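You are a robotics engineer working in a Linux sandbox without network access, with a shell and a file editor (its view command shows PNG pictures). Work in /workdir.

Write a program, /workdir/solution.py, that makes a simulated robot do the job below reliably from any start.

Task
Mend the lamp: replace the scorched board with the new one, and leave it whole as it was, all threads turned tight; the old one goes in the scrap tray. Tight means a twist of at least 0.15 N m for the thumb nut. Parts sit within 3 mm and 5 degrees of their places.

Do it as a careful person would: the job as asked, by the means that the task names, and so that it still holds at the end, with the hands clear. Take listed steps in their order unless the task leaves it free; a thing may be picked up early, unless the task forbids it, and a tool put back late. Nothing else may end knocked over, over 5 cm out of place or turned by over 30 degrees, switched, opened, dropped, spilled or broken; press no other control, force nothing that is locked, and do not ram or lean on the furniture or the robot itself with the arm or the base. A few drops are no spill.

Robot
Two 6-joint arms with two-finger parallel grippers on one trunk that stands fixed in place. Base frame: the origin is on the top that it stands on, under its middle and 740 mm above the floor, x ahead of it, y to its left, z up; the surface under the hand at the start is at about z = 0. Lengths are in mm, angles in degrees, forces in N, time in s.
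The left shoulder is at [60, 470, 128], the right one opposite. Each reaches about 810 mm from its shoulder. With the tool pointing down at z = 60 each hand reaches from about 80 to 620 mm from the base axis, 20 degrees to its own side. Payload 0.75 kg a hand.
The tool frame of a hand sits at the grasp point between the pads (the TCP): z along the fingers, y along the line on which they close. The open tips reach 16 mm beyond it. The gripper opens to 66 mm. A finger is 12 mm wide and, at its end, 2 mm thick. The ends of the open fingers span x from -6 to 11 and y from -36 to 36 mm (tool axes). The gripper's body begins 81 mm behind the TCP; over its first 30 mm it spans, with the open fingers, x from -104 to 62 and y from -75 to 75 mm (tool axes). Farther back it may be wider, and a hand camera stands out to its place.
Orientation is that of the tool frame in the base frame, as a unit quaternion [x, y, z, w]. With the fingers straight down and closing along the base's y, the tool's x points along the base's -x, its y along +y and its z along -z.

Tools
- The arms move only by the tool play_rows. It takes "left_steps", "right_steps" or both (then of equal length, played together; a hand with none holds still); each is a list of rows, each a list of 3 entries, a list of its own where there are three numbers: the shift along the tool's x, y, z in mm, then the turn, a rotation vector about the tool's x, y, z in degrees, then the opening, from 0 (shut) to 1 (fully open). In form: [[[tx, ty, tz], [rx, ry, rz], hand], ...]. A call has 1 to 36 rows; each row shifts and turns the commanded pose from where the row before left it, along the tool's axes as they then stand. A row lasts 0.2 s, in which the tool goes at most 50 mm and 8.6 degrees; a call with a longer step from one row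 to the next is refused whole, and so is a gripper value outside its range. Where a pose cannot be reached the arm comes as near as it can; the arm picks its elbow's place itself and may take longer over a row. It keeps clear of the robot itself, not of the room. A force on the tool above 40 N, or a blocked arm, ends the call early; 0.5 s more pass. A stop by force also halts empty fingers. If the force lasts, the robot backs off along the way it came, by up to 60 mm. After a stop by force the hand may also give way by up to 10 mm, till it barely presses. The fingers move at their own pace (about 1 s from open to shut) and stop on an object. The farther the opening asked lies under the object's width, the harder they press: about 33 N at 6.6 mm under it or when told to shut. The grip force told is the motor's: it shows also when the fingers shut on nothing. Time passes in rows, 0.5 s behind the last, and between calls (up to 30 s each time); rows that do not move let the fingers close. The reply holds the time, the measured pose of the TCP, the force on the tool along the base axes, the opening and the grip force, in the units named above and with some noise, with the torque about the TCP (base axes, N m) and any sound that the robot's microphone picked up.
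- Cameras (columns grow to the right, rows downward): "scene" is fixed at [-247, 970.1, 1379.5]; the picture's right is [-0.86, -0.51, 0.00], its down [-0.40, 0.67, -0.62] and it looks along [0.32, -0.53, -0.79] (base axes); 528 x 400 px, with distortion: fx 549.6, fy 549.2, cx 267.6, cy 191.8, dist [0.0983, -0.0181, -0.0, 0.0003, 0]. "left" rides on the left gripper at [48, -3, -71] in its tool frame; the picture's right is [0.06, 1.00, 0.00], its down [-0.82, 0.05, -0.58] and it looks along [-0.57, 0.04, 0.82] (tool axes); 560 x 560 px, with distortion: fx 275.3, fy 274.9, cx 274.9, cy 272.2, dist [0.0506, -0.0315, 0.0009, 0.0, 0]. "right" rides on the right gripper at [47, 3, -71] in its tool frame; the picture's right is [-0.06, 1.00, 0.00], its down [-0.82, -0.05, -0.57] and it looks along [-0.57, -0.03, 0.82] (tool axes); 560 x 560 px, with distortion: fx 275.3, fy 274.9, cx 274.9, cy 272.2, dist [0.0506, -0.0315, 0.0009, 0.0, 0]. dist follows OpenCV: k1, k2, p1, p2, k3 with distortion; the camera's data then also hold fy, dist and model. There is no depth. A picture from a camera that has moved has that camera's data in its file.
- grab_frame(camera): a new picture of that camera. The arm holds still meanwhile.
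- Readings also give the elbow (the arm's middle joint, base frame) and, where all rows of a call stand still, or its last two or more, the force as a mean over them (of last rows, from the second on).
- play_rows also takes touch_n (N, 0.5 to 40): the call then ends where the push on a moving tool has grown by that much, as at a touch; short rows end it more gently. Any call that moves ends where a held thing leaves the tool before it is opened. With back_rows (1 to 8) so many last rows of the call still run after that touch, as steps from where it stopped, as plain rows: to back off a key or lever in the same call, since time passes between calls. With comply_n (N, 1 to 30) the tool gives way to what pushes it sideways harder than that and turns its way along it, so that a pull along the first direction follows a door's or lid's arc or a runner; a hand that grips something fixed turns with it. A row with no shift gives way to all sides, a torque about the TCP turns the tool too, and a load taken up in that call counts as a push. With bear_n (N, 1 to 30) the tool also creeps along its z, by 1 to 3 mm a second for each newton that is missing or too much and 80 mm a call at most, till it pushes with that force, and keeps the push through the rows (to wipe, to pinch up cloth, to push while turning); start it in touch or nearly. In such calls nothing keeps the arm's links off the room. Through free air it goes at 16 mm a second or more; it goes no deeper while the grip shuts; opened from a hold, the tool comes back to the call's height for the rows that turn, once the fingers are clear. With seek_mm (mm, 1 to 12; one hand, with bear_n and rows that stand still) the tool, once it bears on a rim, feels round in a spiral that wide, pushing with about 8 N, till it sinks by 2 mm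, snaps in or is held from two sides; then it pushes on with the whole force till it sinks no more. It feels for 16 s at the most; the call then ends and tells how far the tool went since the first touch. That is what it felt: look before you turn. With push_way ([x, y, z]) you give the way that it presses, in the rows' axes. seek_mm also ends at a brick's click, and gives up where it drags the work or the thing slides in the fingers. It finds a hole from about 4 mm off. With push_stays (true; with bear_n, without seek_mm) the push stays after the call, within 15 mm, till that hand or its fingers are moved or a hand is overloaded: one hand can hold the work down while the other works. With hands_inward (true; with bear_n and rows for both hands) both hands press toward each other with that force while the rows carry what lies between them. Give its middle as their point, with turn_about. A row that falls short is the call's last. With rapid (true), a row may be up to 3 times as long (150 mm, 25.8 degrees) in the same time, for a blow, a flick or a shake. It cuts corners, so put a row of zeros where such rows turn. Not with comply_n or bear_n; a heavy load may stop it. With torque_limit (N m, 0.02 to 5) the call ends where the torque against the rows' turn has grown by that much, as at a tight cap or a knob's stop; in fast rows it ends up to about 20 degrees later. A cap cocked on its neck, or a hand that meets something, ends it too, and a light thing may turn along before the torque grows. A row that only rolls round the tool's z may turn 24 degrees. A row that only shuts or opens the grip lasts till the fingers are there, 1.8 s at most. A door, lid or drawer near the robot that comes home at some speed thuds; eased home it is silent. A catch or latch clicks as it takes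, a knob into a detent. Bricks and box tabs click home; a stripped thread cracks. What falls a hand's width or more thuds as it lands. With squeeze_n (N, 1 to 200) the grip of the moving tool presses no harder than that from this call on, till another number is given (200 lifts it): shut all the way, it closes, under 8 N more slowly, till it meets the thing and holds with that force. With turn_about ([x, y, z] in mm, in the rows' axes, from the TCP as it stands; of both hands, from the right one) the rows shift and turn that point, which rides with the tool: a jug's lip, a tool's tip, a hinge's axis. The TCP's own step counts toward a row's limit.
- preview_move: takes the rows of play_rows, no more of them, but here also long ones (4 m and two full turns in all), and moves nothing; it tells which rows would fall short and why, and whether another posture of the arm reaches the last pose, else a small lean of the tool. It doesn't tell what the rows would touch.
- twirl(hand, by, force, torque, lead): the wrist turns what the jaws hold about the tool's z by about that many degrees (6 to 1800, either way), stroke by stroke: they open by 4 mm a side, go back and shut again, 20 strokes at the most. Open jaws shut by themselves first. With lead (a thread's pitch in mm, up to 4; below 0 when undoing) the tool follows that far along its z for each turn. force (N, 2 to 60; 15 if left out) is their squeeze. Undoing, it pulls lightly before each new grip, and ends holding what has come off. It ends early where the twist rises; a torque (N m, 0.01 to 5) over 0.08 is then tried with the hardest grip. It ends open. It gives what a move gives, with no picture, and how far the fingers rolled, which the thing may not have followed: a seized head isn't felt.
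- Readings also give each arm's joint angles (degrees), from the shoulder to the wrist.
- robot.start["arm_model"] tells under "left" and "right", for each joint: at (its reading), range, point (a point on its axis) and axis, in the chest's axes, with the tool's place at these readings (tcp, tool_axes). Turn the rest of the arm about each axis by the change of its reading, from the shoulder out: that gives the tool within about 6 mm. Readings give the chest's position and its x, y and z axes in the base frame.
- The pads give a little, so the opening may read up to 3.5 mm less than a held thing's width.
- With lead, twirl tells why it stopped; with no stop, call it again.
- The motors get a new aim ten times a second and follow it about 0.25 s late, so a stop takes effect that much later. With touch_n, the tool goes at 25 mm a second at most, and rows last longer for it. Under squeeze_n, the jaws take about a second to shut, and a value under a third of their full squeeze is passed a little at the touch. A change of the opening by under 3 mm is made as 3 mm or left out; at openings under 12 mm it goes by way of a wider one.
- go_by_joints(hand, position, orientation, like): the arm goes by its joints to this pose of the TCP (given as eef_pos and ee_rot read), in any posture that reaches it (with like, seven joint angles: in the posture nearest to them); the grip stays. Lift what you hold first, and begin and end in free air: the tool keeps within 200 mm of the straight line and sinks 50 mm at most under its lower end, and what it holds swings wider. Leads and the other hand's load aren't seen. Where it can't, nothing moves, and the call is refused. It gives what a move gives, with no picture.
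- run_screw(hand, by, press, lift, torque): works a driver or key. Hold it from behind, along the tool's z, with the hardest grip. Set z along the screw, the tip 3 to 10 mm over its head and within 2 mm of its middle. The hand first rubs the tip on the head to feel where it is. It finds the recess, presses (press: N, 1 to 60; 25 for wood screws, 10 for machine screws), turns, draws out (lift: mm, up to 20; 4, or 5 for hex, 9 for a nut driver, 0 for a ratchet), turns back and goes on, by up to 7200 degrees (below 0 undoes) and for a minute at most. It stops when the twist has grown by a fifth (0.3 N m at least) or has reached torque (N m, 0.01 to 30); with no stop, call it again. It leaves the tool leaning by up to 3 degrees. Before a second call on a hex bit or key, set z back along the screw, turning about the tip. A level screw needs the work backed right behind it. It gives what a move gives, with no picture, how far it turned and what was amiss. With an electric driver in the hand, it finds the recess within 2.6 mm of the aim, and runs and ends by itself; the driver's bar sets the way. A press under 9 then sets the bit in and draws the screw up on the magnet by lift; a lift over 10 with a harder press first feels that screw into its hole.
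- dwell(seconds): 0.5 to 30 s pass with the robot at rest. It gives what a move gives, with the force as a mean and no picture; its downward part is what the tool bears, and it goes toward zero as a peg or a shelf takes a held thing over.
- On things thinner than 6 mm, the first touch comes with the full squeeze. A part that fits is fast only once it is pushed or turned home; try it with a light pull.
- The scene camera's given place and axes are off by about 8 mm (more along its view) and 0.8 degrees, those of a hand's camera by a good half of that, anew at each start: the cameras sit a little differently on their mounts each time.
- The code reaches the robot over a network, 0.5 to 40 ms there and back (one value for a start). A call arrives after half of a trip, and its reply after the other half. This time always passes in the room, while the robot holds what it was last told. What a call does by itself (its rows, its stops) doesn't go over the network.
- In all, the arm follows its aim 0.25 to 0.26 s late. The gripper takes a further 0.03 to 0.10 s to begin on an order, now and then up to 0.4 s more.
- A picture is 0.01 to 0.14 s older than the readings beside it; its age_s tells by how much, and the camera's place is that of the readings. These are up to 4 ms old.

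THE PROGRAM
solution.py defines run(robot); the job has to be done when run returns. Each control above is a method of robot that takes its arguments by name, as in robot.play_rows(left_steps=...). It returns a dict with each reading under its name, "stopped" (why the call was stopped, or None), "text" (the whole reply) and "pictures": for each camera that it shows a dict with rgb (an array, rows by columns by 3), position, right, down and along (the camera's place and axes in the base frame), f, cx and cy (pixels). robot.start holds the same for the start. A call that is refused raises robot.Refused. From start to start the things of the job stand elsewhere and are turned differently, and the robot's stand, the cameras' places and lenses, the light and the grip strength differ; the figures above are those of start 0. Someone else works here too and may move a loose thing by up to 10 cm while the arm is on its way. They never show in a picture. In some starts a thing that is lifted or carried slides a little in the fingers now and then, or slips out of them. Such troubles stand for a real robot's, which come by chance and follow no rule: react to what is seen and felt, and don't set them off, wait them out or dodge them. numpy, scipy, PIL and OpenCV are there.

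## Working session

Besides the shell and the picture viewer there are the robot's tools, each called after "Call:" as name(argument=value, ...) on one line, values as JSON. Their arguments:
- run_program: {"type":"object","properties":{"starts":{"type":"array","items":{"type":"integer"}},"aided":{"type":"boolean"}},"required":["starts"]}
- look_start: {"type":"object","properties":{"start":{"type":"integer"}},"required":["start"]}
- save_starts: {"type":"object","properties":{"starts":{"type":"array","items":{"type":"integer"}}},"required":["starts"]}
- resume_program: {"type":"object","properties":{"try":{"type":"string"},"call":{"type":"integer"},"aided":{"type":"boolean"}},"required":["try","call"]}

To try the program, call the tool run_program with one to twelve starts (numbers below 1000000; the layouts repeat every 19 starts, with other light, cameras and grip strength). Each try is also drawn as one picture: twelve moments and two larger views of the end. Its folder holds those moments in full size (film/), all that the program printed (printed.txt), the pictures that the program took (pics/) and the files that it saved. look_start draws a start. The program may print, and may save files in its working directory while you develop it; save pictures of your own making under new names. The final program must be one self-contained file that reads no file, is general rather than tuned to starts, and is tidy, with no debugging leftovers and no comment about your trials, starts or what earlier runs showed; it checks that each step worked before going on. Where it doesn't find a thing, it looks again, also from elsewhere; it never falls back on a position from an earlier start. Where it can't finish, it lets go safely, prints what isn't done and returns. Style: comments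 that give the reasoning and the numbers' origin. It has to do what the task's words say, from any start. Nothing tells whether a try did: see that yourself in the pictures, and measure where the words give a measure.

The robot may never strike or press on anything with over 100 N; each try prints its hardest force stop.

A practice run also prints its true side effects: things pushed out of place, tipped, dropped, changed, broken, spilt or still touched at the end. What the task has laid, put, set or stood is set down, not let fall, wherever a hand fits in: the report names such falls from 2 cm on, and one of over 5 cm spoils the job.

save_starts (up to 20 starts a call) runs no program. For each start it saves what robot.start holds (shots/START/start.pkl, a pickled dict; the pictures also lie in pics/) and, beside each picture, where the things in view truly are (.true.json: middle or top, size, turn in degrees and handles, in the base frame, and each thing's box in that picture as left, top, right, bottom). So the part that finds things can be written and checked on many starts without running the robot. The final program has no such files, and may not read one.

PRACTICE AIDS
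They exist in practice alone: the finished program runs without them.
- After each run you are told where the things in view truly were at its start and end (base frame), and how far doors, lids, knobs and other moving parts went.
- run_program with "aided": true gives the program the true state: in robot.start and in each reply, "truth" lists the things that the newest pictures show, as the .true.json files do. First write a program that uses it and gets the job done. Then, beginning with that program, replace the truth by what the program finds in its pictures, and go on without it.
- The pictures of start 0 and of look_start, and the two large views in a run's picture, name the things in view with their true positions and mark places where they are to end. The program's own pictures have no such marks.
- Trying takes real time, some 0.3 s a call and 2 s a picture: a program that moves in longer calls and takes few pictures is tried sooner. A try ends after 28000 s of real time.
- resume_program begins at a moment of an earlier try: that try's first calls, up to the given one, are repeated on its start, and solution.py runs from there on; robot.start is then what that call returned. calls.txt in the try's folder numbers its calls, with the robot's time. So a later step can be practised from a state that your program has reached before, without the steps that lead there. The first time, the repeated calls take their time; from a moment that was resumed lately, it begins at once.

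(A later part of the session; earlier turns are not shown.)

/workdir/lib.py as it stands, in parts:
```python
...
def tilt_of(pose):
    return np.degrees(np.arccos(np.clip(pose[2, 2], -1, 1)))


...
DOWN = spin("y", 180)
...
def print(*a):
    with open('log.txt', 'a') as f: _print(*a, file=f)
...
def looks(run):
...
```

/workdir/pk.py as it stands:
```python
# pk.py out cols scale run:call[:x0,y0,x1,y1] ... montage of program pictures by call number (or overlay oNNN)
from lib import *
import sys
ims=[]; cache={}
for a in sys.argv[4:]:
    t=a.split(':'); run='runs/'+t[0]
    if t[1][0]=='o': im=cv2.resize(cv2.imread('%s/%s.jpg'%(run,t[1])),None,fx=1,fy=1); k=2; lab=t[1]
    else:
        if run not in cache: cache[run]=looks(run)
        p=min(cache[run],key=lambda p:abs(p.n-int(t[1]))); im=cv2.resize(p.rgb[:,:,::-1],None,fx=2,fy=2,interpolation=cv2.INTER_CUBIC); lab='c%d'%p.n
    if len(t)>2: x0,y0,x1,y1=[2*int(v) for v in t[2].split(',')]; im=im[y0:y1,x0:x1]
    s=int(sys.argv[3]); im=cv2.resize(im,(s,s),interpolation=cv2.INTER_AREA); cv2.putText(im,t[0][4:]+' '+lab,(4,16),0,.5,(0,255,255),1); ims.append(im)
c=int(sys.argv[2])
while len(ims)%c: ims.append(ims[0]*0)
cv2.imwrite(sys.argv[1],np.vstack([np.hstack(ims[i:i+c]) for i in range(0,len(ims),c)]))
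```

```bash
cd /workdir && cat src/d_arm.py
```

```text
# ---------------------------------------------------------------- the arms

OPEN = 66.0
WRIST = 200.0  # from the wrist's bend to the TCP
TRAVEL_Z = 112.0  # of the TCP: a carried part then passes some 20 mm over the nuts on the lamp
# With the fingers down at TRAVEL_Z the arm is stretched at 577 mm from its shoulder. It sets the tool
# finely up to 550 mm, and from 200 mm on a long part in the hand swings clear of the arm's own foot.
# Nearer than 180 mm it will not hold the open fingers upright.
NEAREST, NEAR, FAR, FARTHEST = 180.0, 200.0, 550.0, 565.0
REAL_JOINTS = [0, 1, 3, 4, 5, 6]  # the third of the seven angles is always 0
JOINT_SETS = [np.array(chosen) for chosen in itertools.product((False, True), repeat=6)][1:]


class Arm:
    """One arm. Poses given to it are true poses; it keeps track of how they differ from its readings."""

    def __init__(self, robot, side):
        self.robot, self.side = robot, side
        model = robot.start["arm_model"][side]
        chest = np.array([0, 0, robot.start["chest position"][2]])
        self.zero = np.array(model["at"])[REAL_JOINTS]
        self.pivots = np.array(model["point"])[REAL_JOINTS] + chest
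        self.axes = unit(np.array(model["axis"])[REAL_JOINTS])
        self.range = np.array(model["range"])[REAL_JOINTS]
        self.tool = frame(Rotation.from_matrix(np.array(model["tool_axes"]).T).as_matrix(), model["tcp"] + chest)
        self.shoulder = self.pivots[1]
        self.offsets = np.zeros(6)  # true joint angles less those read
        self.trim = np.zeros(6)  # what the commands have lately lacked
        self.read(robot.start)
        self.command = self.joints.copy()  # what the motors were last told
        self.aim = self.joints.copy()  # where that was meant to bring the joints
        self.opening = 1.0
        self.mount = inv(self.forward(self.joints)) @ Picture(robot.start["pictures"][side]).pose
        self.mount_firmness, self.balance = None, np.ones(3)
        self.calibrated = False

    def forward(self, joints, with_slopes=False):
        pose, pivots, axes = np.eye(4), [], []
        for pivot, axis, angle in zip(self.pivots, self.axes, np.radians(joints - self.zero)):
            pivots.append(apply(pose, pivot))
            axes.append(pose[:3, :3] @ axis)
            rotation = turn(axis * angle)
            pose = pose @ frame(rotation, pivot - rotation @ pivot)
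        pose = pose @ self.tool
        if not with_slopes:
            return pose
        return pose, np.vstack([np.cross(axes, pose[:3, 3] - pivots).T, np.transpose(axes)]) * np.pi / 180

    def inverse(self, pose, joints):
        """Joint angles for a pose, starting from joints; a degree counts like 3.5 mm, as at the wrist."""
        weights = np.array([1, 1, 1, 200, 200, 200.0])
        for _ in range(60):
            now, slopes = self.forward(joints, True)
            slopes = slopes * weights[:, None]
            step = np.linalg.solve(slopes.T @ slopes + 0.003 * np.eye(6), slopes.T @ (weights * gap(pose, now)))
            joints = joints + step * min(1.0, 15 / max(abs(step).max(), 1e-9))
            if abs(step).max() < 3e-3:
                break
        return joints

    def read(self, reply):
        """Take in a reply. Joints, place and turn are each rounded; weighed by that, together they tell more."""
        self.reply = reply
        told = frame(Rotation.from_quat(reply[self.side + "_ee_rot"]).as_matrix(), reply[self.side + "_eef_pos"])
        joints = np.array(reply[self.side + "_joint angles"], float)[REAL_JOINTS]
        pose, slopes = self.forward(joints, True)
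        weights = 1 / np.r_[[0.1] * 3, [np.radians(0.05)] * 3]
        slopes = slopes * weights[:, None]
        self.joints = joints + np.linalg.solve(slopes.T @ slopes + np.eye(6) / 0.035 ** 2,
                                               slopes.T @ (weights * gap(told, pose)))
        self.width = reply[self.side + "_grip_width"]

    @property
    def pose(self):
        return self.forward(self.joints + self.offsets)

    @property
    def aimed(self):
        return self.forward(self.aim + self.offsets)

    def out(self, pose):
        """How far pose lies from the shoulder, seen from above."""
        return float(np.hypot(*(pose[:2, 3] - self.shoulder[:2])))

    def post(self, out, bearing, z, pitch=0.0):
        """A pose at a bearing from straight ahead toward the robot's middle, the camera looking outward."""
        inward = -np.sign(self.shoulder[1])
        return flat(*self.shoulder[:2], inward * bearing) @ shift(out, 0, z) @ DOWN @ spin("y", -pitch)

    def facing(self, place, z, lean):
        """A frame at height z over place, its x pointing away from the shoulder, its z leaning toward it."""
        out = place[:2, 3] - self.shoulder[:2]
        return flat(*place[:2, 3], np.degrees(np.arctan2(out[1], out[0])), z) @ spin("y", -lean)

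    def solve(self, pose):
        """The readings at which the tool is truly at pose, with the elbow up and the wrist unflipped."""
        out = pose[:2, 3] - self.shoulder[:2]
        waist = np.degrees(np.arctan2(out[1], out[0])) * self.axes[0, 2]
        seed = np.array([waist, 5.0, 90.0, 0.0, 85.0, 0.0])
        seed[5] = np.degrees(rotvec(self.forward(seed)[:3, :3].T @ pose[:3, :3]) @ (self.tool[:3, :3].T @ self.axes[5]))
        joints = self.inverse(pose, seed) - self.offsets
        joints[5] = wrap(joints[5])
        return joints

    def handiest(self, poses):
        """Which of these poses of the tool needs the least roll of the wrist."""
        return int(np.argmin([abs(self.solve(raised(pose, 70))[5]) for pose in poses]))

    def order(self, joints, ways=0.0):
        """The command that holds the joints at these angles or, with ways of +-1, just moves them there.

        Shoulder and elbow sag, and each joint only follows once the command leads it by its friction.
        Both were measured by stepping the joints up and down at reaches of 280 to 530 mm."""
        out = self.out(self.forward(joints))
        sag = np.array([0, (out - 95) / 335, 0.45, 0, 0, 0])
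        friction = np.array([0.13, out / 590, 0.43, 0.1, 0.2, 0.14])
        return joints - sag + self.trim + ways * friction

    def anchor(self):
        """Rows build on the commanded pose, which no reading tells; naming a pose outright makes it known."""
        self.trim, self.aim = np.zeros(6), self.joints.copy()
        command = self.order(self.joints)
        pose = self.forward(command)
        try:
            self.read(self.robot.go_by_joints(hand=self.side, position=pose[:3, 3].tolist(),
                                              orientation=Rotation.from_matrix(pose[:3, :3]).as_quat().tolist(),
                                              like=np.insert(command, 2, 0).tolist()))
            self.command = command
        except self.robot.Refused:
            pass  # the command as reckoned so far has to do

    def play(self, commands, **options):
        """Send commands for the joints, one to a row. False if a limit among the options ended the call."""
        rows, waiting = [], list(commands)
        while waiting:
            step = untwist(inv(self.forward(self.command)) @ self.forward(waiting[0]))
            slide, swing = step[:3], np.degrees(step[3:])
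            only_rolls = np.array_equal(waiting[0][:5], self.command[:5])
            if np.linalg.norm(slide) > 48 or np.linalg.norm(swing) > (23.5 if only_rolls else 8.4):
                waiting.insert(0, (self.command + waiting[0]) / 2)
                continue
            rows.append([slide.tolist(), swing.tolist(), float(self.opening)])
            self.command = waiting.pop(0)
        for first in range(0, len(rows), 36):
            self.read(self.robot.play_rows(**{self.side + "_steps": rows[first:first + 36]}, **options))
            if self.reply["stopped"]:
                self.command, self.aim = self.joints.copy(), self.joints.copy()
                if not options:
                    raise Mishap(self.reply["stopped"])
                return False
        return True

    def follow(self, path, rest=0, **options):
        """Lead the joints along a list of angles, then rest for some rows."""
        ways = np.clip(np.diff([self.aim] + list(path), axis=0) / 0.02, -1, 1)
        commands = [self.order(joints, way) for joints, way in zip(path, ways)]
        self.aim = path[-1].copy()
        return self.play(commands + commands[-1:] * rest, **options)

    def move(self, pose, stride=30.0, rest=0, **options):
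        """Go to pose in a straight line, easing in and out, at up to stride mm (a quarter of that in degrees) a row."""
        start, end = self.aim, self.solve(pose)
        ends = [self.forward(joints) for joints in (start, end)]
        length = max(np.linalg.norm(gap(*ends)[:3]), 4.0 * abs(end - start).max(), 4.0 * np.degrees(np.linalg.norm(gap(*ends)[3:])))
        count = int(np.ceil(length / stride)) + 1
        speed = np.minimum(1.0, np.minimum(np.arange(count) + 1.0, count - np.arange(count)) / 2)
        nearest = min(NEAR, self.out(ends[0]), self.out(ends[1]))
        path = []
        for share in np.cumsum(speed) / speed.sum():
            joints = start + share * (end - start)
            place = ends[0][:3, 3] + share * (ends[1][:3, 3] - ends[0][:3, 3])
            out = place[:2] - self.shoulder[:2]
            place[:2] += unit(out) * max(0.0, nearest - np.linalg.norm(out))  # round the arm's own foot
            path.append(self.inverse(frame(self.forward(joints)[:3, :3], place), joints))
        return self.follow(path, rest, **options)

    def drag(self, pose):
        """Go to pose against a heavy thing's friction. That bends the arm back by some 40 mm, so it is led on."""
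        self.move(pose, 8, 2)
        goal = self.aim
        for _ in range(2):
            print("drag", gap(pose, self.pose) * D, self.reply[self.side + "_ft_force"])  #DBG
            self.follow(np.linspace(self.aim, self.aim + goal - self.joints, 6)[1:], 2)
        print("drag", gap(pose, self.pose) * D, self.reply[self.side + "_ft_force"])  #DBG
        self.aim = self.joints.copy()
        self.follow([self.aim], 1)

    def roll(self, to, rest=0, step=23.0, **options):
        """Turn the last joint alone to a reading."""
        path = np.tile(self.aim, (max(1, int(np.ceil(abs(to - self.aim[5]) / step))), 1))
        path[:, 5] = np.linspace(self.aim[5], to, len(path) + 1)[1:]
        commands = np.tile(self.order(self.aim), (len(path), 1))
        commands[:, 5] = path[:, 5]
        self.aim = path[-1]
        return self.play(list(commands) + [commands[-1]] * rest, **options)

    def rise(self):
        if self.aimed[2, 3] < TRAVEL_Z - 3:
            self.move(raised(self.aimed, TRAVEL_Z), 12)

    def travel(self, pose):
        """Go straight up, across above everything on the table, and straight down to pose."""
        self.rise()
        self.move(raised(pose, TRAVEL_Z), rest=1)
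        self.anchor()
        if pose[2, 3] < TRAVEL_Z:
            self.move(pose, 12, 1)

    def withdraw(self):
        self.rise()
        self.move(self.post(220, 0, 220), rest=1)

    def grip(self, width, rest=1, **options):
        self.opening = float(np.clip(width / OPEN, 0, 1))
        return self.follow([self.aim], rest, **options)

    def settle(self, pose, within=0.5, height=1.5, lever=100.0, tries=10):
        """Bring the tool to pose by the readings: within so many mm across and in height.

        A turn about the vertical counts by how it moves a point at lever. A joint that is moved lands
        with a scatter of 0.08 degrees, so each try moves only those joints that promise the least miss."""
        weights = np.array([1, 1, within / height, 60, 60, lever])
        for attempt in range(tries + 1):
            now, slopes = self.forward(self.joints + self.offsets, True)
            miss, slopes = weights * gap(pose, now), slopes * weights[:, None]
            if np.linalg.norm(miss) < within or attempt == tries:
                break
            plans = []
            for chosen in JOINT_SETS:
                step = np.zeros(6)
                step[chosen] = np.linalg.lstsq(slopes[:, chosen], miss, rcond=None)[0]
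                plans.append((np.sum((miss - slopes @ step) ** 2) + np.sum((0.08 * slopes[:, chosen]) ** 2), step))
            step = min(plans, key=lambda plan: plan[0])[1]
            shares = np.linspace(0, 1, 2 + int(np.linalg.norm(miss / weights) / 3))[1:]
            self.aim = self.joints + step
            commands = [self.order(self.joints + share * step, np.sign(step)) for share in shares]
            self.play(commands + commands[-1:])
            self.trim += 0.5 * np.clip(self.aim - self.joints, -0.4, 0.4)
        self.aim = self.joints.copy()

    def look(self):
        picture = Picture(self.robot.grab_frame(camera=self.side)["pictures"][self.side])
        picture.joints, picture.width, picture.hand = self.joints.copy(), self.width, self.pose
        picture.pose, picture.balance = picture.hand @ self.mount, self.balance
        picture.hidden = finger_mask(picture, self.mount, self.width)
        return picture

    def find_mount(self):
        """Find where the camera sits on the hand, from the dark fingers at two openings against the table.

        The table in that view also gives the camera's colour cast."""
        for bearing in (25, 0, 50):
            self.move(self.post(240, bearing, 250, -25))
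            pictures = []
            for width in (24.0, OPEN):
                self.grip(width, 2)
                pictures.append(self.look())
                pictures[-1].hidden[:] = 0
            sights = [(p, self.mount, lambda eye, w=p.width: finger_edges(w)) for p in pictures]
            fits = [fit_pose(sights, np.eye(4), (15, 15, 15, 0.5, 0.5, 0.5), (24, 16, 10, 6, 3, 2, 2),
                             shift(*(self.mount[:3, 2] * depth))) for depth in (-12, 0, 12)]
            best = max(fits, key=lambda fit: fit.count)
            if best.share > GOOD:
                self.mount, self.mount_firmness = inv(best.pose) @ self.mount, best.firmness
                self.balance = balance_of(pictures[1])
                return
        raise Mishap("the %s camera does not show the fingers" % self.side)

    def calibrate(self, views):
        """Find the joints' offsets and refine the camera's mount, from pictures of one thing that lies level.

        views: (picture, the thing's fit in it). Returns the thing's pose, or None if the views disagree."""
        fingers = np.linalg.cholesky(self.mount_firmness + np.diag((np.r_[0.1, 0.1, 0.1, 2, 2, 2] / TO_RADIANS) ** 2)).T
        seen = [(picture.joints, inv(picture.pose) @ fit.pose, np.linalg.cholesky(fit.firmness + 1e-6 * np.eye(6)).T)
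                for picture, fit in views]
        guess = levelled(views[-1][1].pose, 0)

        def misses(x):
            # The offsets expected, in degrees: the readings are off mostly in the three light wrist joints.
            rows = [x[:6] / [1.0, 0.5, 0.7, 3, 2, 3], fingers @ (x[6:12] * TO_RADIANS)]
            for joints, in_camera, firm in seen:
                camera = self.forward(joints + x[:6]) @ twist(x[6:12] * TO_RADIANS) @ self.mount
                rows.append(0.7 * firm @ untwist(inv(camera @ in_camera) @ guess @ flat(*x[12:])))
            return np.concatenate(rows)

        result = least_squares(misses, np.r_[self.offsets, np.zeros(9)], loss="soft_l1", f_scale=2.0)
        print("cal", self.side, len(views), result.x.round(2), round(result.cost, 1))  #DBG
        if result.cost > 15 * len(views):
            return None
        self.offsets, self.mount = result.x[:6], twist(result.x[6:12] * TO_RADIANS) @ self.mount
        self.calibrated = True
        return guess @ flat(*result.x[12:])
```

```bash
cd /workdir && cat src/a_base.py src/c_parts.py src/e_table.py
```

```text
import contextlib
import itertools

import cv2
import numpy as np
from scipy.optimize import least_squares
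from scipy.spatial.transform import Rotation


class Mishap(Exception):
    """A step did not work; it may be tried again."""


# ---------------------------------------------------------------- geometry

def turn(vector):
    return cv2.Rodrigues(np.array(vector, float))[0]


def rotvec(matrix):
    return Rotation.from_matrix(matrix).as_rotvec()


def frame(rotation=np.eye(3), origin=(0, 0, 0)):
    pose = np.eye(4)
    pose[:3, :3] = rotation
    pose[:3, 3] = origin
    return pose


def shift(x=0.0, y=0.0, z=0.0):
    return frame(origin=(x, y, z))


def spin(axis, degrees):
    return frame(turn(np.eye(3)["xyz".index(axis)] * np.radians(degrees)))


def flat(x, y, yaw, z=0.0):
    """The pose of something that lies level."""
    return shift(x, y, z) @ spin("z", yaw)


def inv(pose):
    return frame(pose[:3, :3].T, -pose[:3, :3].T @ pose[:3, 3])


def apply(pose, points):
    return np.asarray(points, float) @ pose[:3, :3].T + pose[:3, 3]


def twist(six):
    return frame(turn(six[3:]), six[:3])


def untwist(pose):
    return np.r_[pose[:3, 3], rotvec(pose[:3, :3])]


def unit(v):
    return v / np.maximum(np.linalg.norm(v, axis=-1, keepdims=True), 1e-12)


def yaw_of(pose):
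    return np.degrees(np.arctan2(pose[1, 0], pose[0, 0]))


def tilt_of(pose):
    return np.degrees(np.arccos(np.clip(pose[2, 2], -1, 1)))


def levelled(pose, z):
    return flat(pose[0, 3], pose[1, 3], yaw_of(pose), z)


def raised(pose, z):
    """The same pose, lifted to z if it lies lower."""
    return shift(z=max(0.0, z - pose[2, 3])) @ pose


def wrap(degrees, period=360.0):
    return (degrees + period / 2) % period - period / 2


def gap(goal, pose):
    """What is missing from pose to goal, along and about the base's axes (mm, radians)."""
    return np.r_[goal[:3, 3] - pose[:3, 3], rotvec(goal[:3, :3] @ pose[:3, :3].T)]


def apart(a, b):
    """Distance of two poses, seen from above."""
    return float(np.hypot(*(a[:2, 3] - b[:2, 3])))


TO_RADIANS = np.r_[1, 1, 1, [np.pi / 180] * 3]  # for three lengths and three angles

# Fingers straight down; the camera then looks along the +x of the frame that this is put on.
DOWN = spin("y", 180)


# ---------------------------------------------------------------- the parts
# Each part's frame lies in the middle of its underside, x along its length. The sizes (mm) were
# measured in hand camera pictures. A box is its centre and its half sizes.

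STUD_X, STUD_TOP, PIN_X, PIN_TOP, CASE_TOP = 103.0, 65.0, 56.0, 42.0, 32.0
CASE_BOX = ((0, 0, 16), (125, 40, 16))
BOARD_BOX = ((0, 0, 6), (70, 15, 6))
BOARD_MIDDLE, BOARD_ENDS = [((0, 0, 6), (50, 15, 6))], [((x, 0, 6), (10, 15, 6)) for x in (-60, 60)]
REFLECTOR_BARS = ([((0, y, 9), (115, 3.5, 9)) for y in (-22.5, 22.5)]
                  + [((x, 0, 9), (20.5, 26, 9)) for x in (-94.5, 94.5)])
FLANGE_BOX = ((0, 0, 2.5), (115, 26, 2.5))
DOME_BOX = ((0, 0, 9), (68, 25, 6))
NUT_BOX = ((0, 0, 8), (11, 11, 8))
TRAY_BOX = ((0, 0, 14), (100, 60, 14))
TRAY_WALLS = [((x, 0, 14), (2, 60, 14)) for x in (-98, 98)] + [((0, y, 14), (100, 2, 14)) for y in (-58, 58)]
TRAY_FLOOR = 4.0


def oblong(half_x, half_y, z, sense, pitch=3.0):
    """The four edges of a level oblong."""
    return np.vstack([line((side * half_x, -half_y, z), (side * half_x, half_y, z), (side, 0, 0), sense, pitch / 2)
                      for side in (-1, 1)]
                     + [line((-half_x, side * half_y, z), (half_x, side * half_y, z), (0, side, 0), sense, pitch)
                        for side in (-1, 1)])


def placed(edges, pose):
    rotation = pose[:3, :3].T
    return np.hstack([apply(pose, edges[:, :3]), edges[:, 3:6] @ rotation, edges[:, 6:9] @ rotation, edges[:, 9:]])


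def unhidden(edges, eye, covers, margin=1.5, beyond=False):
    return edges[~covered(eye, edges[:, :3], covers, margin, beyond)]


def wires(box, eye, solids):
    """Those of a box's twelve edges that the solids, a list of boxes, leave in sight."""
    centre, half = np.array(box, float)
    corners = [np.array(sides) for sides in itertools.product((-1, 1), repeat=3)]
    rows = [line(centre + a * half, centre + b * half, (a + b) / 2, ANY, 5.0 if a[0] != b[0] else 2.5)
            for a, b in itertools.combinations(corners, 2) if a @ b == 1]
    return unhidden(np.vstack(rows), eye, [(np.eye(4), solids)], -0.2)


def top_shows(eye):
    return eye[2] > 0.4 * np.linalg.norm(eye)


def nut_edges(eye):
    return np.vstack([ring((0, 0, 16), 10.9, ANY, 32), ring((0, 0, 16), 3.27, ANY, 12)])


def board_edges(eye):
    """The coloured middle, the pale ends, their holes and the eight outer LEDs, which no board has burnt."""
    ends, led = oblong(70, 14.8, 12, ANY), oblong(2.5, 2.5, 13.3, (0.6, 0.4, 0), 4.0)
    return np.vstack([oblong(50, 14.8, 12, ANY), ends[abs(ends[:, 0]) > 52]]
                     + [ring((x, 0, 12), 3.25, DARK, 10) for x in (-PIN_X, PIN_X)]
                     + [placed(led, shift(x, y)) for x in (-42, -28, 28, 42) for y in (-7, 7)])


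def board_askew(eye):
    return np.vstack([wires(BOARD_BOX, eye, [BOARD_BOX])] + [board_edges(eye)] * int(top_shows(eye)))


def reflector_askew(eye):
    return np.vstack([wires(((0, 0, 9), half), eye, REFLECTOR_BARS) for half in ((115, 26, 9), (74, 19, 9))])


def reflector_edges(eye):
    """The white top face; its sides and the window's walls are always darker."""
    return np.vstack([oblong(115, 26, 18, BRIGHT, 5.0), oblong(74, 19, 18, DARK, 5.0)])


def lens_edges(eye):
    """Flange and dome against their surroundings, and the upright strokes of ON AIR, which tell its ends apart."""
    flange = unhidden(outline(FLANGE_BOX, eye, RED), eye, [(np.eye(4), [DOME_BOX])], 0.0, True)
    dome = outline(DOME_BOX, eye, RED, 2.0)
    dome = unhidden(dome[dome[:, 2] > 8], eye, [(np.eye(4), [FLANGE_BOX])], 0.3, True)
    strokes = [line((x, -10, 15), (x, 10, 15), (side, 0, 0), PALE, 2.0)
               for x, side in ((-29.0, -1), (-9.9, 1), (25.7, -1), (30.4, 1), (34.7, -1))]
    return np.vstack([flange, dome] + ([ring((-43.75, 0, 15), 11.5, PALE)] + strokes) * int(top_shows(eye)))


def case_edges(eye):
    edges = outline(CASE_BOX, eye, DARK, 3.0, 5.0)
    return np.vstack([edges[edges[:, 2] > 10], oblong(80, 20, CASE_TOP, BRIGHT, 5.0)])


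def tray_edges(eye):
    """The rim where it stands against the table, without its round corners."""
    rim = oblong(100, 60, 28, YELLOW, 6.0)
    return rim[((abs(rim[:, 0]) < 86) | (abs(rim[:, 1]) < 46)) & (((eye - rim[:, :3]) * rim[:, 6:9]).sum(1) < 10)]


class Part:
    """A loose thing: its shape, and what it rests on or is held by (None: the table).

    It is searched for by a colour and the boxes that have it; period is the turn after which it is the same.
    A part that may fall and lie askew also has edges_askew, which hold for a view from any side."""

    def __init__(self, name, boxes, edges, period, colour=is_other, patch=None, edges_askew=None):
        self.name, self.boxes, self.edges, self.period, self.colour = name, boxes, edges, period, colour
        self.size = np.max([np.abs(centre) + half for centre, half in boxes], 0) * [2, 2, 1]
        self.patch, self.edges_askew = patch or boxes, edges_askew
        self.on, self.local = None, None

    def width(self, grip):
        """The size between the fingers, for a pose of the hand in the part's frame."""
        return self.size[2] if abs(grip[2, 1]) > 0.7 else self.size[1]

    def corners(self):
        return np.array(list(itertools.product((-0.5, 0.5), (-0.5, 0.5), (0, 1)))) * self.size

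    @property
    def pose(self):
        return self.local if self.on is None else self.on.pose @ self.local

    def put(self, pose, on=None):
        self.on, self.local = on, pose if on is None else inv(on.pose) @ pose


# A fingertip's corners in the tool's frame, and how its two visible long edges run back from
# them, per mm of z: fitted to hand camera pictures at several openings.
TIP_Z, TIP_NEAR, TIP_FAR, TIP_THICK = 16.0, 8.3, -1.55, 2.0
OUTER_RUN, INNER_RUN = np.array([0.199, 0.437, -1]), np.array([-0.366, 0.102, -1])


def finger_lines(width):
    """For the +y finger: near corner, far corner, and points far up its outer and inner edges."""
    near, far = np.array([TIP_NEAR, width / 2 - 0.13, TIP_Z]), np.array([TIP_FAR, width / 2 - 0.13, TIP_Z])
    back = near + [0, TIP_THICK, 0]
    return near, far, back + np.outer(np.linspace(0, 45, 16), OUTER_RUN), far + np.outer(np.linspace(0, 75, 26), INNER_RUN)


def finger_edges(width):
    near, far, outer, inner = finger_lines(width)
    one = np.vstack([line(near - [1, 0, 0], far + [1, 0, 0], (0, -1, 0.3), DARK, 0.8),
                     line(outer[1], outer[10], (1, 0, 0), DARK, 1.5),
                     line(inner[1], inner[15], (0, -1, 0), DARK, 2.0)])
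    return np.vstack([one, one * np.r_[[1, -1, 1] * 3, 1, 1, 1]])


def hand_points(width):
    """Points on both fingers' edges and on the front of the gripper's body, in the tool's frame."""
    near, _, outer, inner = finger_lines(width)
    body = [(x, y, -81) for x in np.linspace(-104, 62, 9) for y in (25, 50, 75)]
    one = np.vstack([near, outer, inner, np.c_[inner[:16, 0], outer[:, 1:]], body])
    return np.vstack([one, one * [1, -1, 1]])


def finger_mask(picture, mount, width):
    """The part of a hand camera's picture that the fingers may hide, with 4 pixels to spare."""
    mask = np.zeros(picture.rgb.shape[:2], np.uint8)
    near, _, outer, inner = finger_lines(width)
    for side in (-1, 1):
        tip, out, inside = (picture.pixel(apply(inv(mount), p * [1, side, 1])) for p in (near, outer, inner))
        wing = picture.centre[0] + side * picture.size[0]
        corners = [[wing, out[-1, 1]], [wing, 2 * picture.size[1]], [inside[-1, 0], 2 * picture.size[1]]]
        cv2.fillPoly(mask, [np.round(np.vstack([tip, out, corners, inside[::-1]])).astype(np.int32)], 1)
    return cv2.dilate(mask, np.ones((9, 9), np.uint8))


# ---------------------------------------------------------------- the table

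class Table:
    """A map of the table before the left arm: where it is bare, and where something tall may stand."""

    STEP, MIDDLE, HALF = 5.0, shift(350, 200), (450, 650)

    def __init__(self, pictures, parts):
        self.bare = False
        for picture in pictures:
            rgb, known, self.points = from_above(picture, self.MIDDLE, self.HALF, self.STEP)
            sight = self.points - picture.pose[:3, 3]
            steep = np.linalg.norm(sight[..., :2], axis=-1) < 1.7 * abs(sight[..., 2])
            self.bare = self.bare | (known & steep & is_table(*np.moveaxis(rgb, -1, 0)))
        # Table lies under the parts too, and in the strips that they hide.
        for part in parts:
            self.bare |= self.under(part.pose, part.size, 30)
        # What is not bare and wider than the tray with its shadow (or has not been seen) counts as tall.
        # So do the robot's trunk and the feet of its arms.
        tall = cv2.morphologyEx((~self.bare).astype(np.uint8), cv2.MORPH_OPEN, np.ones((35, 35), np.uint8)) > 0
        for y, radius in ((0, 70), (470, 80), (-470, 80)):
            tall |= np.linalg.norm(self.points[..., :2] - (60 * (y != 0), y), axis=-1) < radius
        self.bare &= ~tall
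        self.headroom = self.distance(~tall)

    def under(self, pose, size, margin=0.0):
        return (abs(apply(inv(pose), self.points)[..., :2]) < np.array(size[:2]) / 2 + margin).all(-1)

    def distance(self, free):
        return cv2.distanceTransform(np.pad(free, 1).astype(np.uint8), cv2.DIST_L2, 5)[1:-1, 1:-1] * self.STEP

    def room(self, parts):
        """How far each point lies from anything but bare table, with these parts on it; below 0, how far within."""
        free = self.bare.copy()
        for part in parts:
            free &= ~self.under(part.pose, part.size, 2)
        return self.distance(free) - self.distance(~free)

    def at(self, field, points):
        cell = np.round((points[..., :2] - self.points[0, 0, :2]) / self.STEP).astype(int)
        return field[np.clip(cell[..., 1], 0, field.shape[0] - 1), np.clip(cell[..., 0], 0, field.shape[1] - 1)]

    def place_for(self, part, others, arms, near, reach=FAR - 40):
        """A bare place for the part that these arms reach: roomy, close to near, and little turned."""
        room, points = self.room(others), self.points[::2, ::2].reshape(-1, 3)
        for arm in arms:
            out = np.linalg.norm(points[:, :2] - arm.shoulder[:2], axis=1)
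            points = points[(out > NEAR + 30) & (out < reach)]
        # The hand is 130 mm in radius, but only from 100 mm up, and a stand-up card leans away from its foot.
        way = part.pose[:3, 3] + np.linspace(0, 1, 20)[:, None, None] * (points - part.pose[:3, 3])
        headroom = self.at(self.headroom, way)
        points = points[(headroom[-1] > 85) & (headroom.min(0) > np.minimum(100, headroom[[0, -1]].min(0) - 10))]
        best = (-np.inf, None)
        for angle in range(-90, 90, 15) if len(points) else ():
            turned = flat(0, 0, yaw_of(part.pose) + angle)
            spine = np.outer(np.linspace(-0.5, 0.5, 13) * (part.size[0] - part.size[1] / 2), turned[:3, 0])
            margin = self.at(room, points[:, None] + spine).min(1) - part.size[1] / 2
            merit = np.minimum(margin, 42) - 0.08 * np.linalg.norm(points[:, :2] - near[:2, 3], axis=1) - 0.05 * abs(angle)
            merit[margin < 24] = -np.inf  # the open fingers stand 20 mm out at the height of the lamp
            if merit.max() > best[0]:
                best = (merit.max(), shift(*points[np.argmax(merit)]) @ turned)
        if best[1] is None:
            raise Mishap("no bare place for the " + part.name)
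        return best[1]

    def slides(self, part, others, suits, angles):
        """Places that suit, nearest first, to which the part can slide: 10 mm clear of everything, or as clear as it is."""
        start, room = part.pose, self.room(others)
        rim = oblong(*part.size[:2] / 2, 0, ANY, 15.0)[:, :3]
        least = np.minimum(10, self.at(room, apply(start, rim)).min() - 4)
        moves = itertools.product(range(-200, 201, 10), range(-200, 201, 10), angles)
        for x, y, angle in sorted(moves, key=lambda move: np.hypot(*move[:2]) + 1.5 * abs(move[2])):
            if suits(shift(x, y) @ start @ spin("z", angle)):
                way = [shift(share * x, share * y) @ start @ spin("z", share * angle) for share in np.linspace(0.1, 1, 10)]
                if all(self.at(room, apply(pose, rim)).min() > least for pose in way):
                    yield way[-1]
```

```bash
cd /workdir && cat dev.py full.py o.py drop.py dr.sh dl.sh rs.sh; tail -5 solution.py
```

```text
# ======================= practice harness (never in the final program)
import pickle, os, time
np.set_printoptions(precision=2, suppress=True, linewidth=200)
_print = print
def print(*a):
    with open('log.txt', 'a') as f: _print(*a, file=f)
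if __name__ == 'lib': print = _print
D = np.array([1, 1, 1, 57.3, 57.3, 57.3])
_n = [0]
def overlay(picture, seen, edges, k=2):
    im = cv2.resize(picture.rgb[:, :, ::-1], None, fx=k, fy=k, interpolation=cv2.INTER_CUBIC)
    pts, px, nrm, w = measure_edges(picture, seen, edges(inv(seen)[:3, 3]), 2)
    if len(pts):
        u = picture.pixel(apply(seen, pts[:, :3])); g = (abs(((px - u) * nrm).sum(1)) < 1) & (w > .25)
        for a, b in zip(u, g):
            cv2.circle(im, tuple(int(v) for v in np.round(((a + .5) * k - .5) * 8)), 9, (0, 255, 0) if b else (255, 0, 255), -1, cv2.LINE_AA, 3)
    return im
class Spy:
    def __init__(s, robot):
        s._r = robot; s.start = robot.start; s.Refused = robot.Refused; s.n = 0; s.truth = robot.start.get('truth'); s.t = 0
    def __getattr__(s, name):
        f = getattr(s._r, name)
        def g(**kw):
            r = f(**kw); s.n += 1; s.t = r.get('time', s.t)
            if r.get('truth'): s.truth = r['truth']
            if r.get('stopped') or name not in ('play_rows', 'grab_frame', 'dwell', 'go_by_joints'):
                print('  [call %d %s t=%.0f]' % (s.n, name, s.t), {k: v for k, v in kw.items() if 'steps' not in k}, ' / '.join(l for l in r['text'].split('\n') if not l.startswith(('left_', 'right_', 'chest', 'time', 'left joints', 'right joints'))))
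            for l in r['text'].split('\n'):
                if 'sound' in l or 'heard' in l: print('  [call %d]' % s.n, l)
            return r
        return g
def truth(robot, *names):
    for t in robot.truth or []:
        if 'centre' in t and any(n in t['name'] for n in names): print('   truth', t['name'], t['centre'], t['yaw'], t['tilt'], t['size'] if 'scorch' in t['name'] else '')
def checkpoint(robot, name, state):
    class P(pickle.Pickler):
        def persistent_id(s, o):
            if o is robot: return 'robot'
            if isinstance(o, type) or type(o).__name__ == 'function':
                if globals().get(getattr(o, '__name__', '')) is o and getattr(o, '__module__', None) == Arm.__module__: return 'g:' + o.__name__
            return None
    with open('ck_%s.pkl' % name, 'wb') as f: P(f).dump((robot.n, state))
    print('CHECKPOINT', name, 'call', robot.n, 't', robot.t)
def restore(robot, path):
    class U(pickle.Unpickler):
        def persistent_load(s, i): return robot if i == 'robot' else globals()[i[2:]]
    robot.n, state = U(open(path, 'rb')).load()
    fresh = dict(old=board_askew, new=board_askew, reflector=reflector_askew, lens=lens_edges)
    for p in state.parts + [getattr(state, 'between', state.case)]: p.edges_askew = None
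    for k, v in fresh.items(): getattr(state, k).edges_askew = v
    return state

if __name__ != 'lib':
    _look = Arm.look
    def look(self):
        p = _look(self)
        with open('looks.pkl', 'ab') as f: pickle.dump((self.robot.n, self.side, p.pose, p.hand, p.width, p.joints, self.robot.truth), f)
        return p
    Arm.look = look
def looks(run):
    import json, glob
    out = []
    with open(run + '/looks.pkl', 'rb') as f:
        while True:
            try: out.append(pickle.load(f))
            except EOFError: break
    files = sorted(glob.glob(run + '/pics/*.png'), key=lambda n: int(os.path.basename(n).split('_')[0]))
    files = [n for n in files if not n.endswith('scene.png')][-len(out):]
    res = []
    for n, (k, side, pose, hand, width, joints, tr) in zip(files, out):
        d = json.load(open(n[:-3] + 'json')); d['rgb'] = cv2.imread(n)[:, :, ::-1].copy()
        p = Picture(d); p.pose, p.hand, p.width, p.joints, p.truth, p.n, p.file, p.side = pose, hand, width, joints, tr, k, n, side
        p.hidden = finger_mask(p, inv(hand) @ pose, width); res.append(p)
    for side in ('left', 'right'):
        mine = [p for p in res if p.side == side]
        if len(mine) > 1 and abs(mine[0].width - 24) < 4:
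            for p in mine: p.balance = balance_of(mine[1])
    return res

# ---- practice wrapper: logs fits, saves overlays of poor ones, checkpoints before each step
_fit_pose = fit_pose; _last = [None]
def fit_pose(sights, *a, **k):
    f = _fit_pose(sights, *a, **k); _last[0] = sights[0]; return f
_fit = Job.fit; _quiet = [False]
def fit(self, picture, part, guess, sigma, *a, **k):
    t = time.process_time(); f = _fit(self, picture, part, guess, sigma, *a, **k); _n[0] += 1
    if _quiet[0]: return f
    print('    fit', _n[0], 'c%d' % self.left.robot.n, part.name, 'alone' if k.get('alone') or len(a) > 1 else '', round(f.share, 2), f.count, untwist(inv(guess) @ f.pose) * D, '%.2fs' % (time.process_time() - t))
    if f.share < 0.75 and not (k.get('alone') or len(a) > 1) and hasattr(picture, 'rgb'):
        cv2.imwrite('o%03d.jpg' % _n[0], overlay(picture, inv(picture.pose) @ f.pose, _last[0][2]))
    return f
Job.fit = fit
_hunt = Job.hunt
def hunt(self, picture, part, guess, sigma, *a):
    was = _quiet[0]; _quiet[0] = True; t = time.process_time(); f = _hunt(self, picture, part, guess, sigma, *a); _quiet[0] = was
    if was: return f
    print('    fit', _n[0], 'c%d' % self.left.robot.n, part.name, round(f.share, 2), f.count, untwist(inv(guess) @ f.pose) * D, '%.2fs' % (time.process_time() - t))
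    if f.share < 0.7: cv2.imwrite('o%03d.jpg' % _n[0], overlay(picture, inv(picture.pose) @ f.pose, _last[0][2]))
    return f
Job.hunt = hunt
_spot = Job.spot
def spot(self, picture, part, around, *a):
    _quiet[0] = True; t = time.process_time(); f = _spot(self, picture, part, around, *a); _quiet[0] = False
    if f.count: print('    spot', _n[0], 'c%d' % self.left.robot.n, part.name, round(f.share, 2), f.count, f.pose[:3, 3], round(yaw_of(f.pose), 1), round(tilt_of(f.pose), 1), '%.2fs' % (time.process_time() - t))
    return f
Job.spot = spot
_sf = Job.spot_fallen
def spot_fallen(self, pictures, part):
    _quiet[0] = True; t = time.process_time(); f = _sf(self, pictures, part); _quiet[0] = False
    print('    fallen c%d' % self.left.robot.n, part.name, round(f.share, 2), f.count, apply(f.pose, (0, 0, part.size[2] / 2)), round(yaw_of(f.pose), 1), round(tilt_of(f.pose), 1), '%.2fs' % (time.process_time() - t))
    truth(self.left.robot, part.name)
    return f
Job.spot_fallen = spot_fallen
_steps = Job.steps
def steps(self):
    def wrapped(i, name, step):
        def g():
            r = self.left.robot
            print('STEP', i, name, 'call', r.n, 't', round(r.t))
            if not os.path.exists('ck_%d.pkl' % i): checkpoint(r, str(i), self)
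            step()
            if i == 0: cv2.imwrite('map.png', np.dstack([self.table.bare * 255, np.clip(self.table.headroom, 0, 255), (self.table.headroom == 0) * 255]).astype(np.uint8)[::-1]); print([(p.name, untwist(p.pose)[[0, 1, 5]] * [1, 1, 57.3]) for p in self.lying()])
        return name, g
    return [wrapped(i, *s) for i, s in enumerate(_steps(self))][FIRST:LAST]
Job.steps = steps
FIRST, LAST, FROM = 0, 99, None
_run = run
def run(robot):
    global Job
    robot = Spy(robot)
    if FROM:
        job = restore(robot, '/workdir/runs/%s/ck_%d.pkl' % (FROM, FIRST))
        for arm in (job.left, job.right): arm.robot = robot
        Job.__new__ = lambda cls, *a: job; Job.__init__ = lambda s, r: None
    try: _run(robot)
    except Exception:
        import traceback; print(traceback.format_exc()); raise
    print('END call', robot.n, 't', robot.t)
PATCH = None
_restore = restore
def restore(robot, path):
    job = _restore(robot, path)
    if PATCH:
        for arm in (job.left, job.right): arm.robot = robot; arm.read(robot.start)
        PATCH(job)
    return job
FIRST,LAST,FROM=101,999,'034_start209'
PART,SEED,N='lens',3,0
def steps(self):
    rng = np.random.default_rng(SEED); arm = self.left
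    def drop(i, part):
        print('STEP', i, 'drop', part.name, 'call', arm.robot.n, 't', round(arm.robot.t))
        self.hold(arm, part)
        if i == N: return self.set_down(arm, part, self.table.place_for(part, self.lying(), [arm], arm.pose))
        pose = self.case.pose @ flat(rng.uniform(-120, 120), rng.uniform(-60, 60), rng.normal(0, 25), 94)
        poses = [pose @ spin('z', a) @ inv(part.local) for a in (0, 180)]
        arm.travel(poses[arm.handiest(poses)])
        pose = part.pose; arm.grip(OPEN); part.put(levelled(pose, 0)); arm.read(arm.robot.dwell(seconds=1.5))
        arm.look(); checkpoint(arm.robot, str(100 + i), self)
        print('DROPPED at', untwist(inv(self.case.pose) @ pose) * D); truth(arm.robot, part.name)
    return [('drop %d' % i, lambda i=i: drop(i, getattr(self, PART))) for i in range(N + 1)]
Job.steps = steps
#!/bin/bash
# dr.sh run ck part seed n : build drop scenario from a checkpoint
echo "FIRST,LAST,FROM=$2,999,'$1'
PART,SEED,N='$3',$4,$5" > o.py; python3 build.py full.py o.py drop.py; grep "CHECKPOINT $2 " runs/$1/log.txt
#!/bin/bash
grep -vE "^    (fit|spot)|^lower|^lift|CHECKPOINT|dwell t=" runs/$1/log.txt | cut -c1-170 | sed -E 's/ +/ /g'
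#!/bin/bash
# rs.sh try step : build for resuming, print the call number
echo "FIRST,LAST,FROM=$2,${3:-99},'$1'" > o.py; python3 build.py full.py o.py; grep "CHECKPOINT $2 " runs/$1/log.txt
        pose = part.pose; arm.grip(OPEN); part.put(levelled(pose, 0)); arm.read(arm.robot.dwell(seconds=1.5))
        arm.look(); checkpoint(arm.robot, str(100 + i), self)
        print('DROPPED at', untwist(inv(self.case.pose) @ pose) * D); truth(arm.robot, part.name)
    return [('drop %d' % i, lambda i=i: drop(i, getattr(self, PART))) for i in range(N + 1)]
Job.steps = steps
```

Call:
resume_program(try="034_start209", call=447, aided=true)

```text
start 209: the program ran to its end; ended at 1071 s after 249 calls; force stops 0; side effects: none; picture: runs/035_start209/film.png
truly, at the start (base frame, mm): lamp case middle [359.0, 108.0, 33.0], turned -120.0 degrees; new board middle [205.0, 326.0, 6.0], turned 113.0 degrees; lamp reflector middle [359.0, 108.0, 41.0], turned -120.0 degrees; lamp lens middle [359.0, 108.0, 57.0], turned -120.0 degrees; thumb nut middle [411.0, 197.0, 63.0], turned -120.0 degrees; thumb nut middle [306.0, 19.0, 63.0], turned -120.0 degrees; scrap tray top [315.0, -210.0, 4.0], turned -109.0 degrees; scrap tray middle [315.0, -210.0, 14.0], turned -109.0 degrees; leaflet middle [613.0, 164.0, 133.0], turned -91.0 degrees
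truly, at the end (base frame, mm):
```

```bash
cd /workdir && ./dl.sh 035_start209; ls runs/035_start209/pics | tail -60 | tr '\n' ' '
```

```text
STEP 0 drop lens call 447 t 0
 fallen c459 lens 0.97 552 [257.92 143.93 6.72] 53.1 175.6 14.88s
 over 70 [-0.68 -0.8 8.17] 52.1 [-6.0, 5.4, -4.7]
 over 80 [-1.15 -1.43 7.76] 52.1 [-4.7, 6.3, -5.0]
 over 90 [-0.99 -0.76 8.05] 52.1 [-4.1, 6.7, -5.5]
 over 100 [ 0.16 -2.43 8.87] 52.1 [-3.2, 8.8, -4.0]
 over 110 [-0.38 -0.41 7.99] 52.1 [-1.5, 8.2, -4.0]
 over 120 [-0.22 -0.59 7.66] 52.1 [-2.3, 8.9, -2.4]
 fallen c526 lens 0.18 268 [127.44 3.38 8.43] 53.6 177.3 12.81s
 truth lamp lens [124.0, -2.0, 11.0] -126.0 177 
Could not drop 0: the lens is not to be seen.
STEP 0 drop lens call 544 t 782
 fallen c556 lens 0.18 253 [126.17 1.68 8.59] 53.6 178.3 13.10s
 truth lamp lens [124.0, -2.0, 11.0] -126.0 177 
Could not drop 0: the lens is not to be seen.
STEP 0 drop lens call 574 t 839
 fallen c586 lens 0.32 271 [125.79 1.53 8.13] 53.6 178.4 12.62s
 truth lamp lens [124.0, -2.0, 11.0] -126.0 177 
Could not drop 0: the lens is not to be seen.
STEP 0 drop lens call 604 t 896
 fallen c616 lens 0.25 273 [126.26 1.89 7.89] 53.6 177.9 13.07s
 truth lamp lens [124.0, -2.0, 11.0] -126.0 177 
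Could not drop 0: the lens is not to be seen.
STEP 0 drop lens call 634 t 954
 fallen c646 lens 0.32 283 [126.01 1.6 8.4 ] 53.6 178.2 13.02s
 truth lamp lens [124.0, -2.0, 11.0] -126.0 177 
Could not drop 0: the lens is not to be seen.
STEP 0 drop lens call 664 t 1011
 fallen c676 lens 0.32 280 [126.26 1.59 7.77] 53.6 178.0 12.51s
 truth lamp lens [124.0, -2.0, 11.0] -126.0 177 
Could not drop 0: the lens is not to be seen.
Not done: drop 0.
END call 696 t 1071.4
672_left.json 672_left.png 674_left.json 674_left.png 676_left.json 676_left.png 678_left.json 678_left.png 681_left.json 681_left.png 683_left.json 683_left.png 685_left.json 685_left.png 687_left.json 687_left.png 696_left.json 696_left.png 699_left.json 699_left.png 701_left.json 701_left.png 703_left.json 703_left.png 706_left.json 706_left.png 708_left.json 708_left.png 710_left.json 710_left.png 712_left.json 712_left.png 714_left.json 714_left.png 716_left.json 716_left.png 718_left.json 718_left.png 727_left.json 727_left.png 730_left.json 730_left.png 732_left.json 732_left.png 734_left.json 734_left.png 737_left.json 737_left.png 739_left.json 739_left.png 741_left.json 741_left.png 743_left.json 743_left.png 745_left.json 745_left.png 747_left.json 747_left.png 749_left.json 749_left.png 
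```

View /workdir/runs/035_start209/film.png

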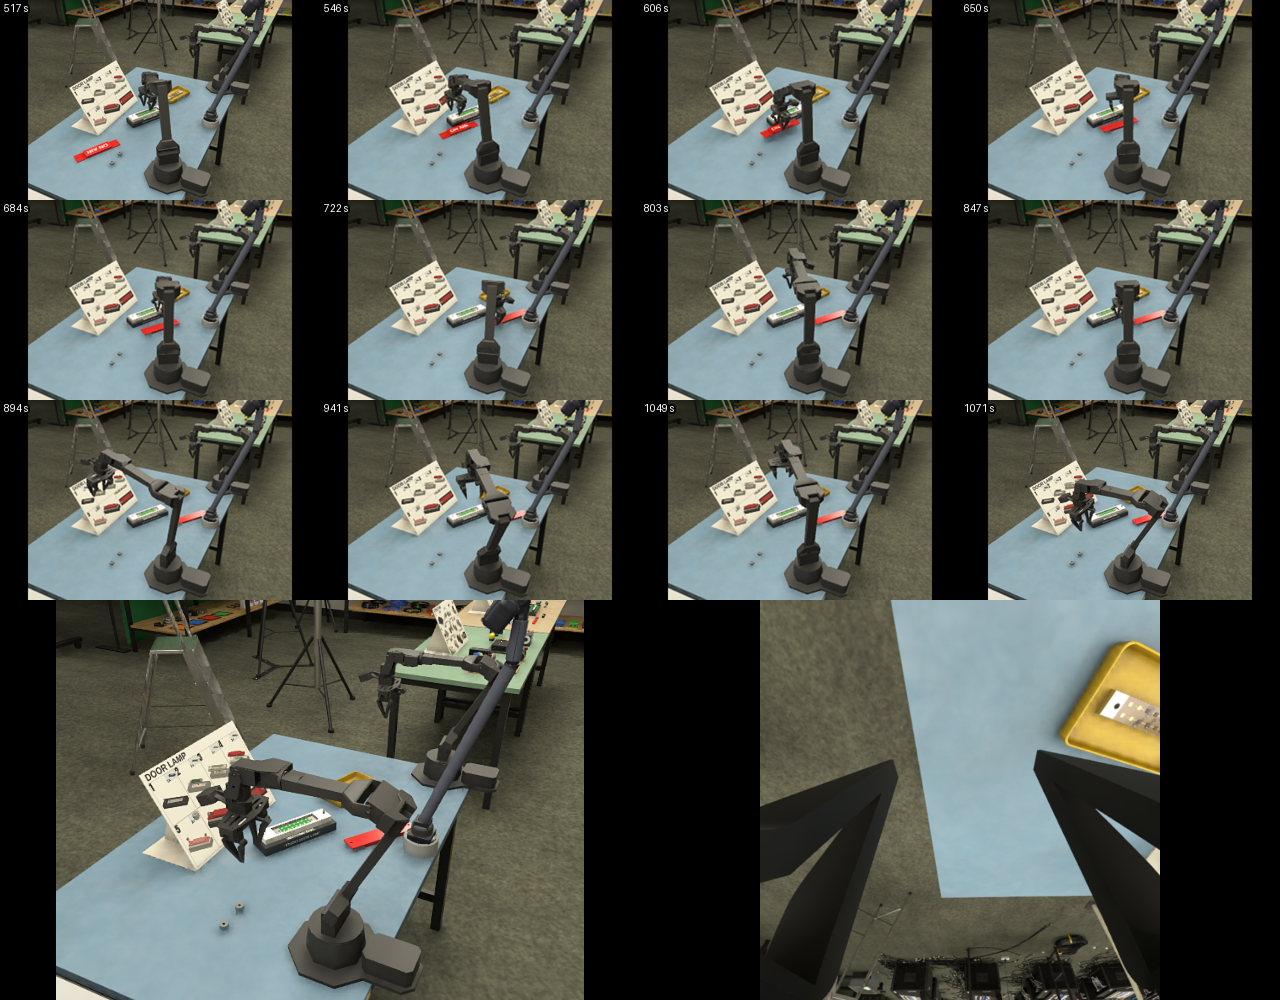

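```bash
cd /workdir && python3 - <<'E'
from lib import *
for p in looks('runs/035_start209')[:22]: print(p.n, p.file[-13:], p.hand[:3,3].round(0), round(tilt_of(p.hand@DOWN)), p.width)
E
sed -n 1,40p runs/035_start209/log.txt | cut -c1-160
```

```text
452 /501_left.png [300. 114. 101.] 0 66.0
455 /504_left.png [264. 167. 264.] 5 66.0
457 /506_left.png [245. 123. 268.] 5 66.0
459 /508_left.png [312. 167. 267.] 5 66.0
463 /513_left.png [257. 144. 101.] 0 66.0
469 /519_left.png [258. 145.  68.] 0 66.0
471 /521_left.png [257. 143.  18.] 0 66.0
485 /535_left.png [240. 160.  70.] 0 66.0
493 /544_left.png [306. 248. 194.] 0 52.1
500 /551_left.png [177.  75. 187.] 0 52.1
511 /563_left.png [182.  79.  22.] 0 51.5
519 /571_left.png [241. 161.  67.] 0 66.0
522 /574_left.png [220. 199. 270.] 0 66.0
524 /576_left.png [199. 154. 270.] 0 66.0
526 /578_left.png [269. 195. 270.] 0 66.0
528 /581_left.png [322. 210. 341.] 20 66.0
530 /583_left.png [186. 123. 340.] 20 66.0
532 /585_left.png [ 78. 271. 320.] 0 66.0
534 /587_left.png [202. 329. 319.] 0 66.0
536 /589_left.png [284. 410. 320.] 0 66.0
538 /591_left.png [255. 520. 319.] 0 66.0
540 /593_left.png [428. 439. 341.] 20 66.0
STEP 0 drop lens call 447 t 0
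    fit 7 c452 lens 0.0 0 [-0.36  0.01 -0.02  0.    0.   -0.06] 0.23s
    spot 17 c455 lens 0.21 147 [259.14 144.66   2.16] 53.1 0.0 0.49s
    spot 27 c457 lens 0.21 150 [256.35 142.46   2.31] 53.1 0.0 0.48s
    spot 37 c459 lens 0.18 102 [258.44 144.39   0.47] 53.1 0.0 0.46s
    fallen c459 lens 0.97 552 [257.92 143.93   6.72] 53.1 175.6 14.88s
    fit 502 c463 lens 0.84 162 [ 0.6   0.42  0.29  4.02 -0.07  0.05] 0.38s
    fit 503 c469 lens 0.94 138 [-2.06 -0.65 -0.83  0.22  0.53 -0.03] 0.02s
    fit 504 c471 lens 0.94 131 [-0.75 -0.19 -0.27 -0.08 -0.13  0.05] 0.03s
    fit 505 c485 lens 0.94 135 [ 1.39  0.79  0.23 -0.26  0.23 -0.41] 0.02s
   over 70 [-0.68 -0.8   8.17] 52.1 [-6.0, 5.4, -4.7]
   over 80 [-1.15 -1.43  7.76] 52.1 [-4.7, 6.3, -5.0]
   over 90 [-0.99 -0.76  8.05] 52.1 [-4.1, 6.7, -5.5]
   over 100 [ 0.16 -2.43  8.87] 52.1 [-3.2, 8.8, -4.0]
   over 110 [-0.38 -0.41  7.99] 52.1 [-1.5, 8.2, -4.0]
   over 120 [-0.22 -0.59  7.66] 52.1 [-2.3, 8.9, -2.4]
    fit 512 c519 lens 0.0 7 [ 0.11 -0.43  0.03 -0.   -0.   -0.13] 0.23s
    spot 522 c524 lens 0.0 66 [150.84  33.41   1.04] -126.2 0.0 0.42s
    spot 532 c526 lens 0.02 124 [149.81  33.81   1.98] -126.3 0.0 0.59s
    fallen c526 lens 0.18 268 [127.44   3.38   8.43] 53.6 177.3 12.81s
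   truth lamp lens [124.0, -2.0, 11.0] -126.0 177 
    spot 886 c540 lens 0.11 35 [588.91  46.41  -0.13] -94.7 0.0 0.63s
    spot 896 c540 lens 0.21 154 [122.    -6.26  -0.04] 53.8 0.0 0.64s
    spot 906 c540 lens 0.23 116 [123.37  -9.07   0.28] -125.1 0.0 0.72s
Could not drop 0: the lens is not to be seen.
STEP 0 drop lens call 544 t 782
    fit 913 c549 lens 0.0 7 [ 0.   -0.18  0.01 -0.   -0.   -0.32] 0.18s
    spot 923 c554 lens 0.0 63 [150.87  33.34   1.03] -126.2 0.0 0.47s
    spot 933 c556 lens 0.02 124 [149.52  33.66   1.97] -126.3 0.0 0.58s
    fallen c556 lens 0.18 253 [126.17   1.68   8.59] 53.6 178.3 13.10s
   truth lamp lens [124.0, -2.0, 11.0] -126.0 177 
    spot 1287 c570 lens 0.1 36 [588.95  44.33  -0.17] 85.4 0.0 0.65s
    spot 1297 c570 lens 0.21 154 [121.91  -6.48   0.07] 53.8 0.0 0.70s
    spot 1307 c570 lens 0.22 119 [123.31  -7.93   0.1 ] 55.4 0.0 0.68s
Could not drop 0: the lens is not to be seen.
STEP 0 drop lens call 574 t 839
    fit 1314 c579 lens 0.0 7 [-0.06 -0.23 -0.    0.    0.   -0.36] 0.26s
    spot 1324 c584 lens 0.0 63 [150.45  33.64   1.04] -126.2 0.0 0.54s
    spot 1334 c586 lens 0.02 124 [149.77  34.1    1.96] -126.3 0.0 0.54s
    fallen c586 lens 0.32 271 [125.79   1.53   8.13] 53.6 178.4 12.62s
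```

```bash
cd /workdir && python3 pk.py v/a.png 3 420 035_start209:485 035_start209:493 035_start209:500 035_start209:511 035_start209:519 035_start209:526
```

```text
(no output)
```

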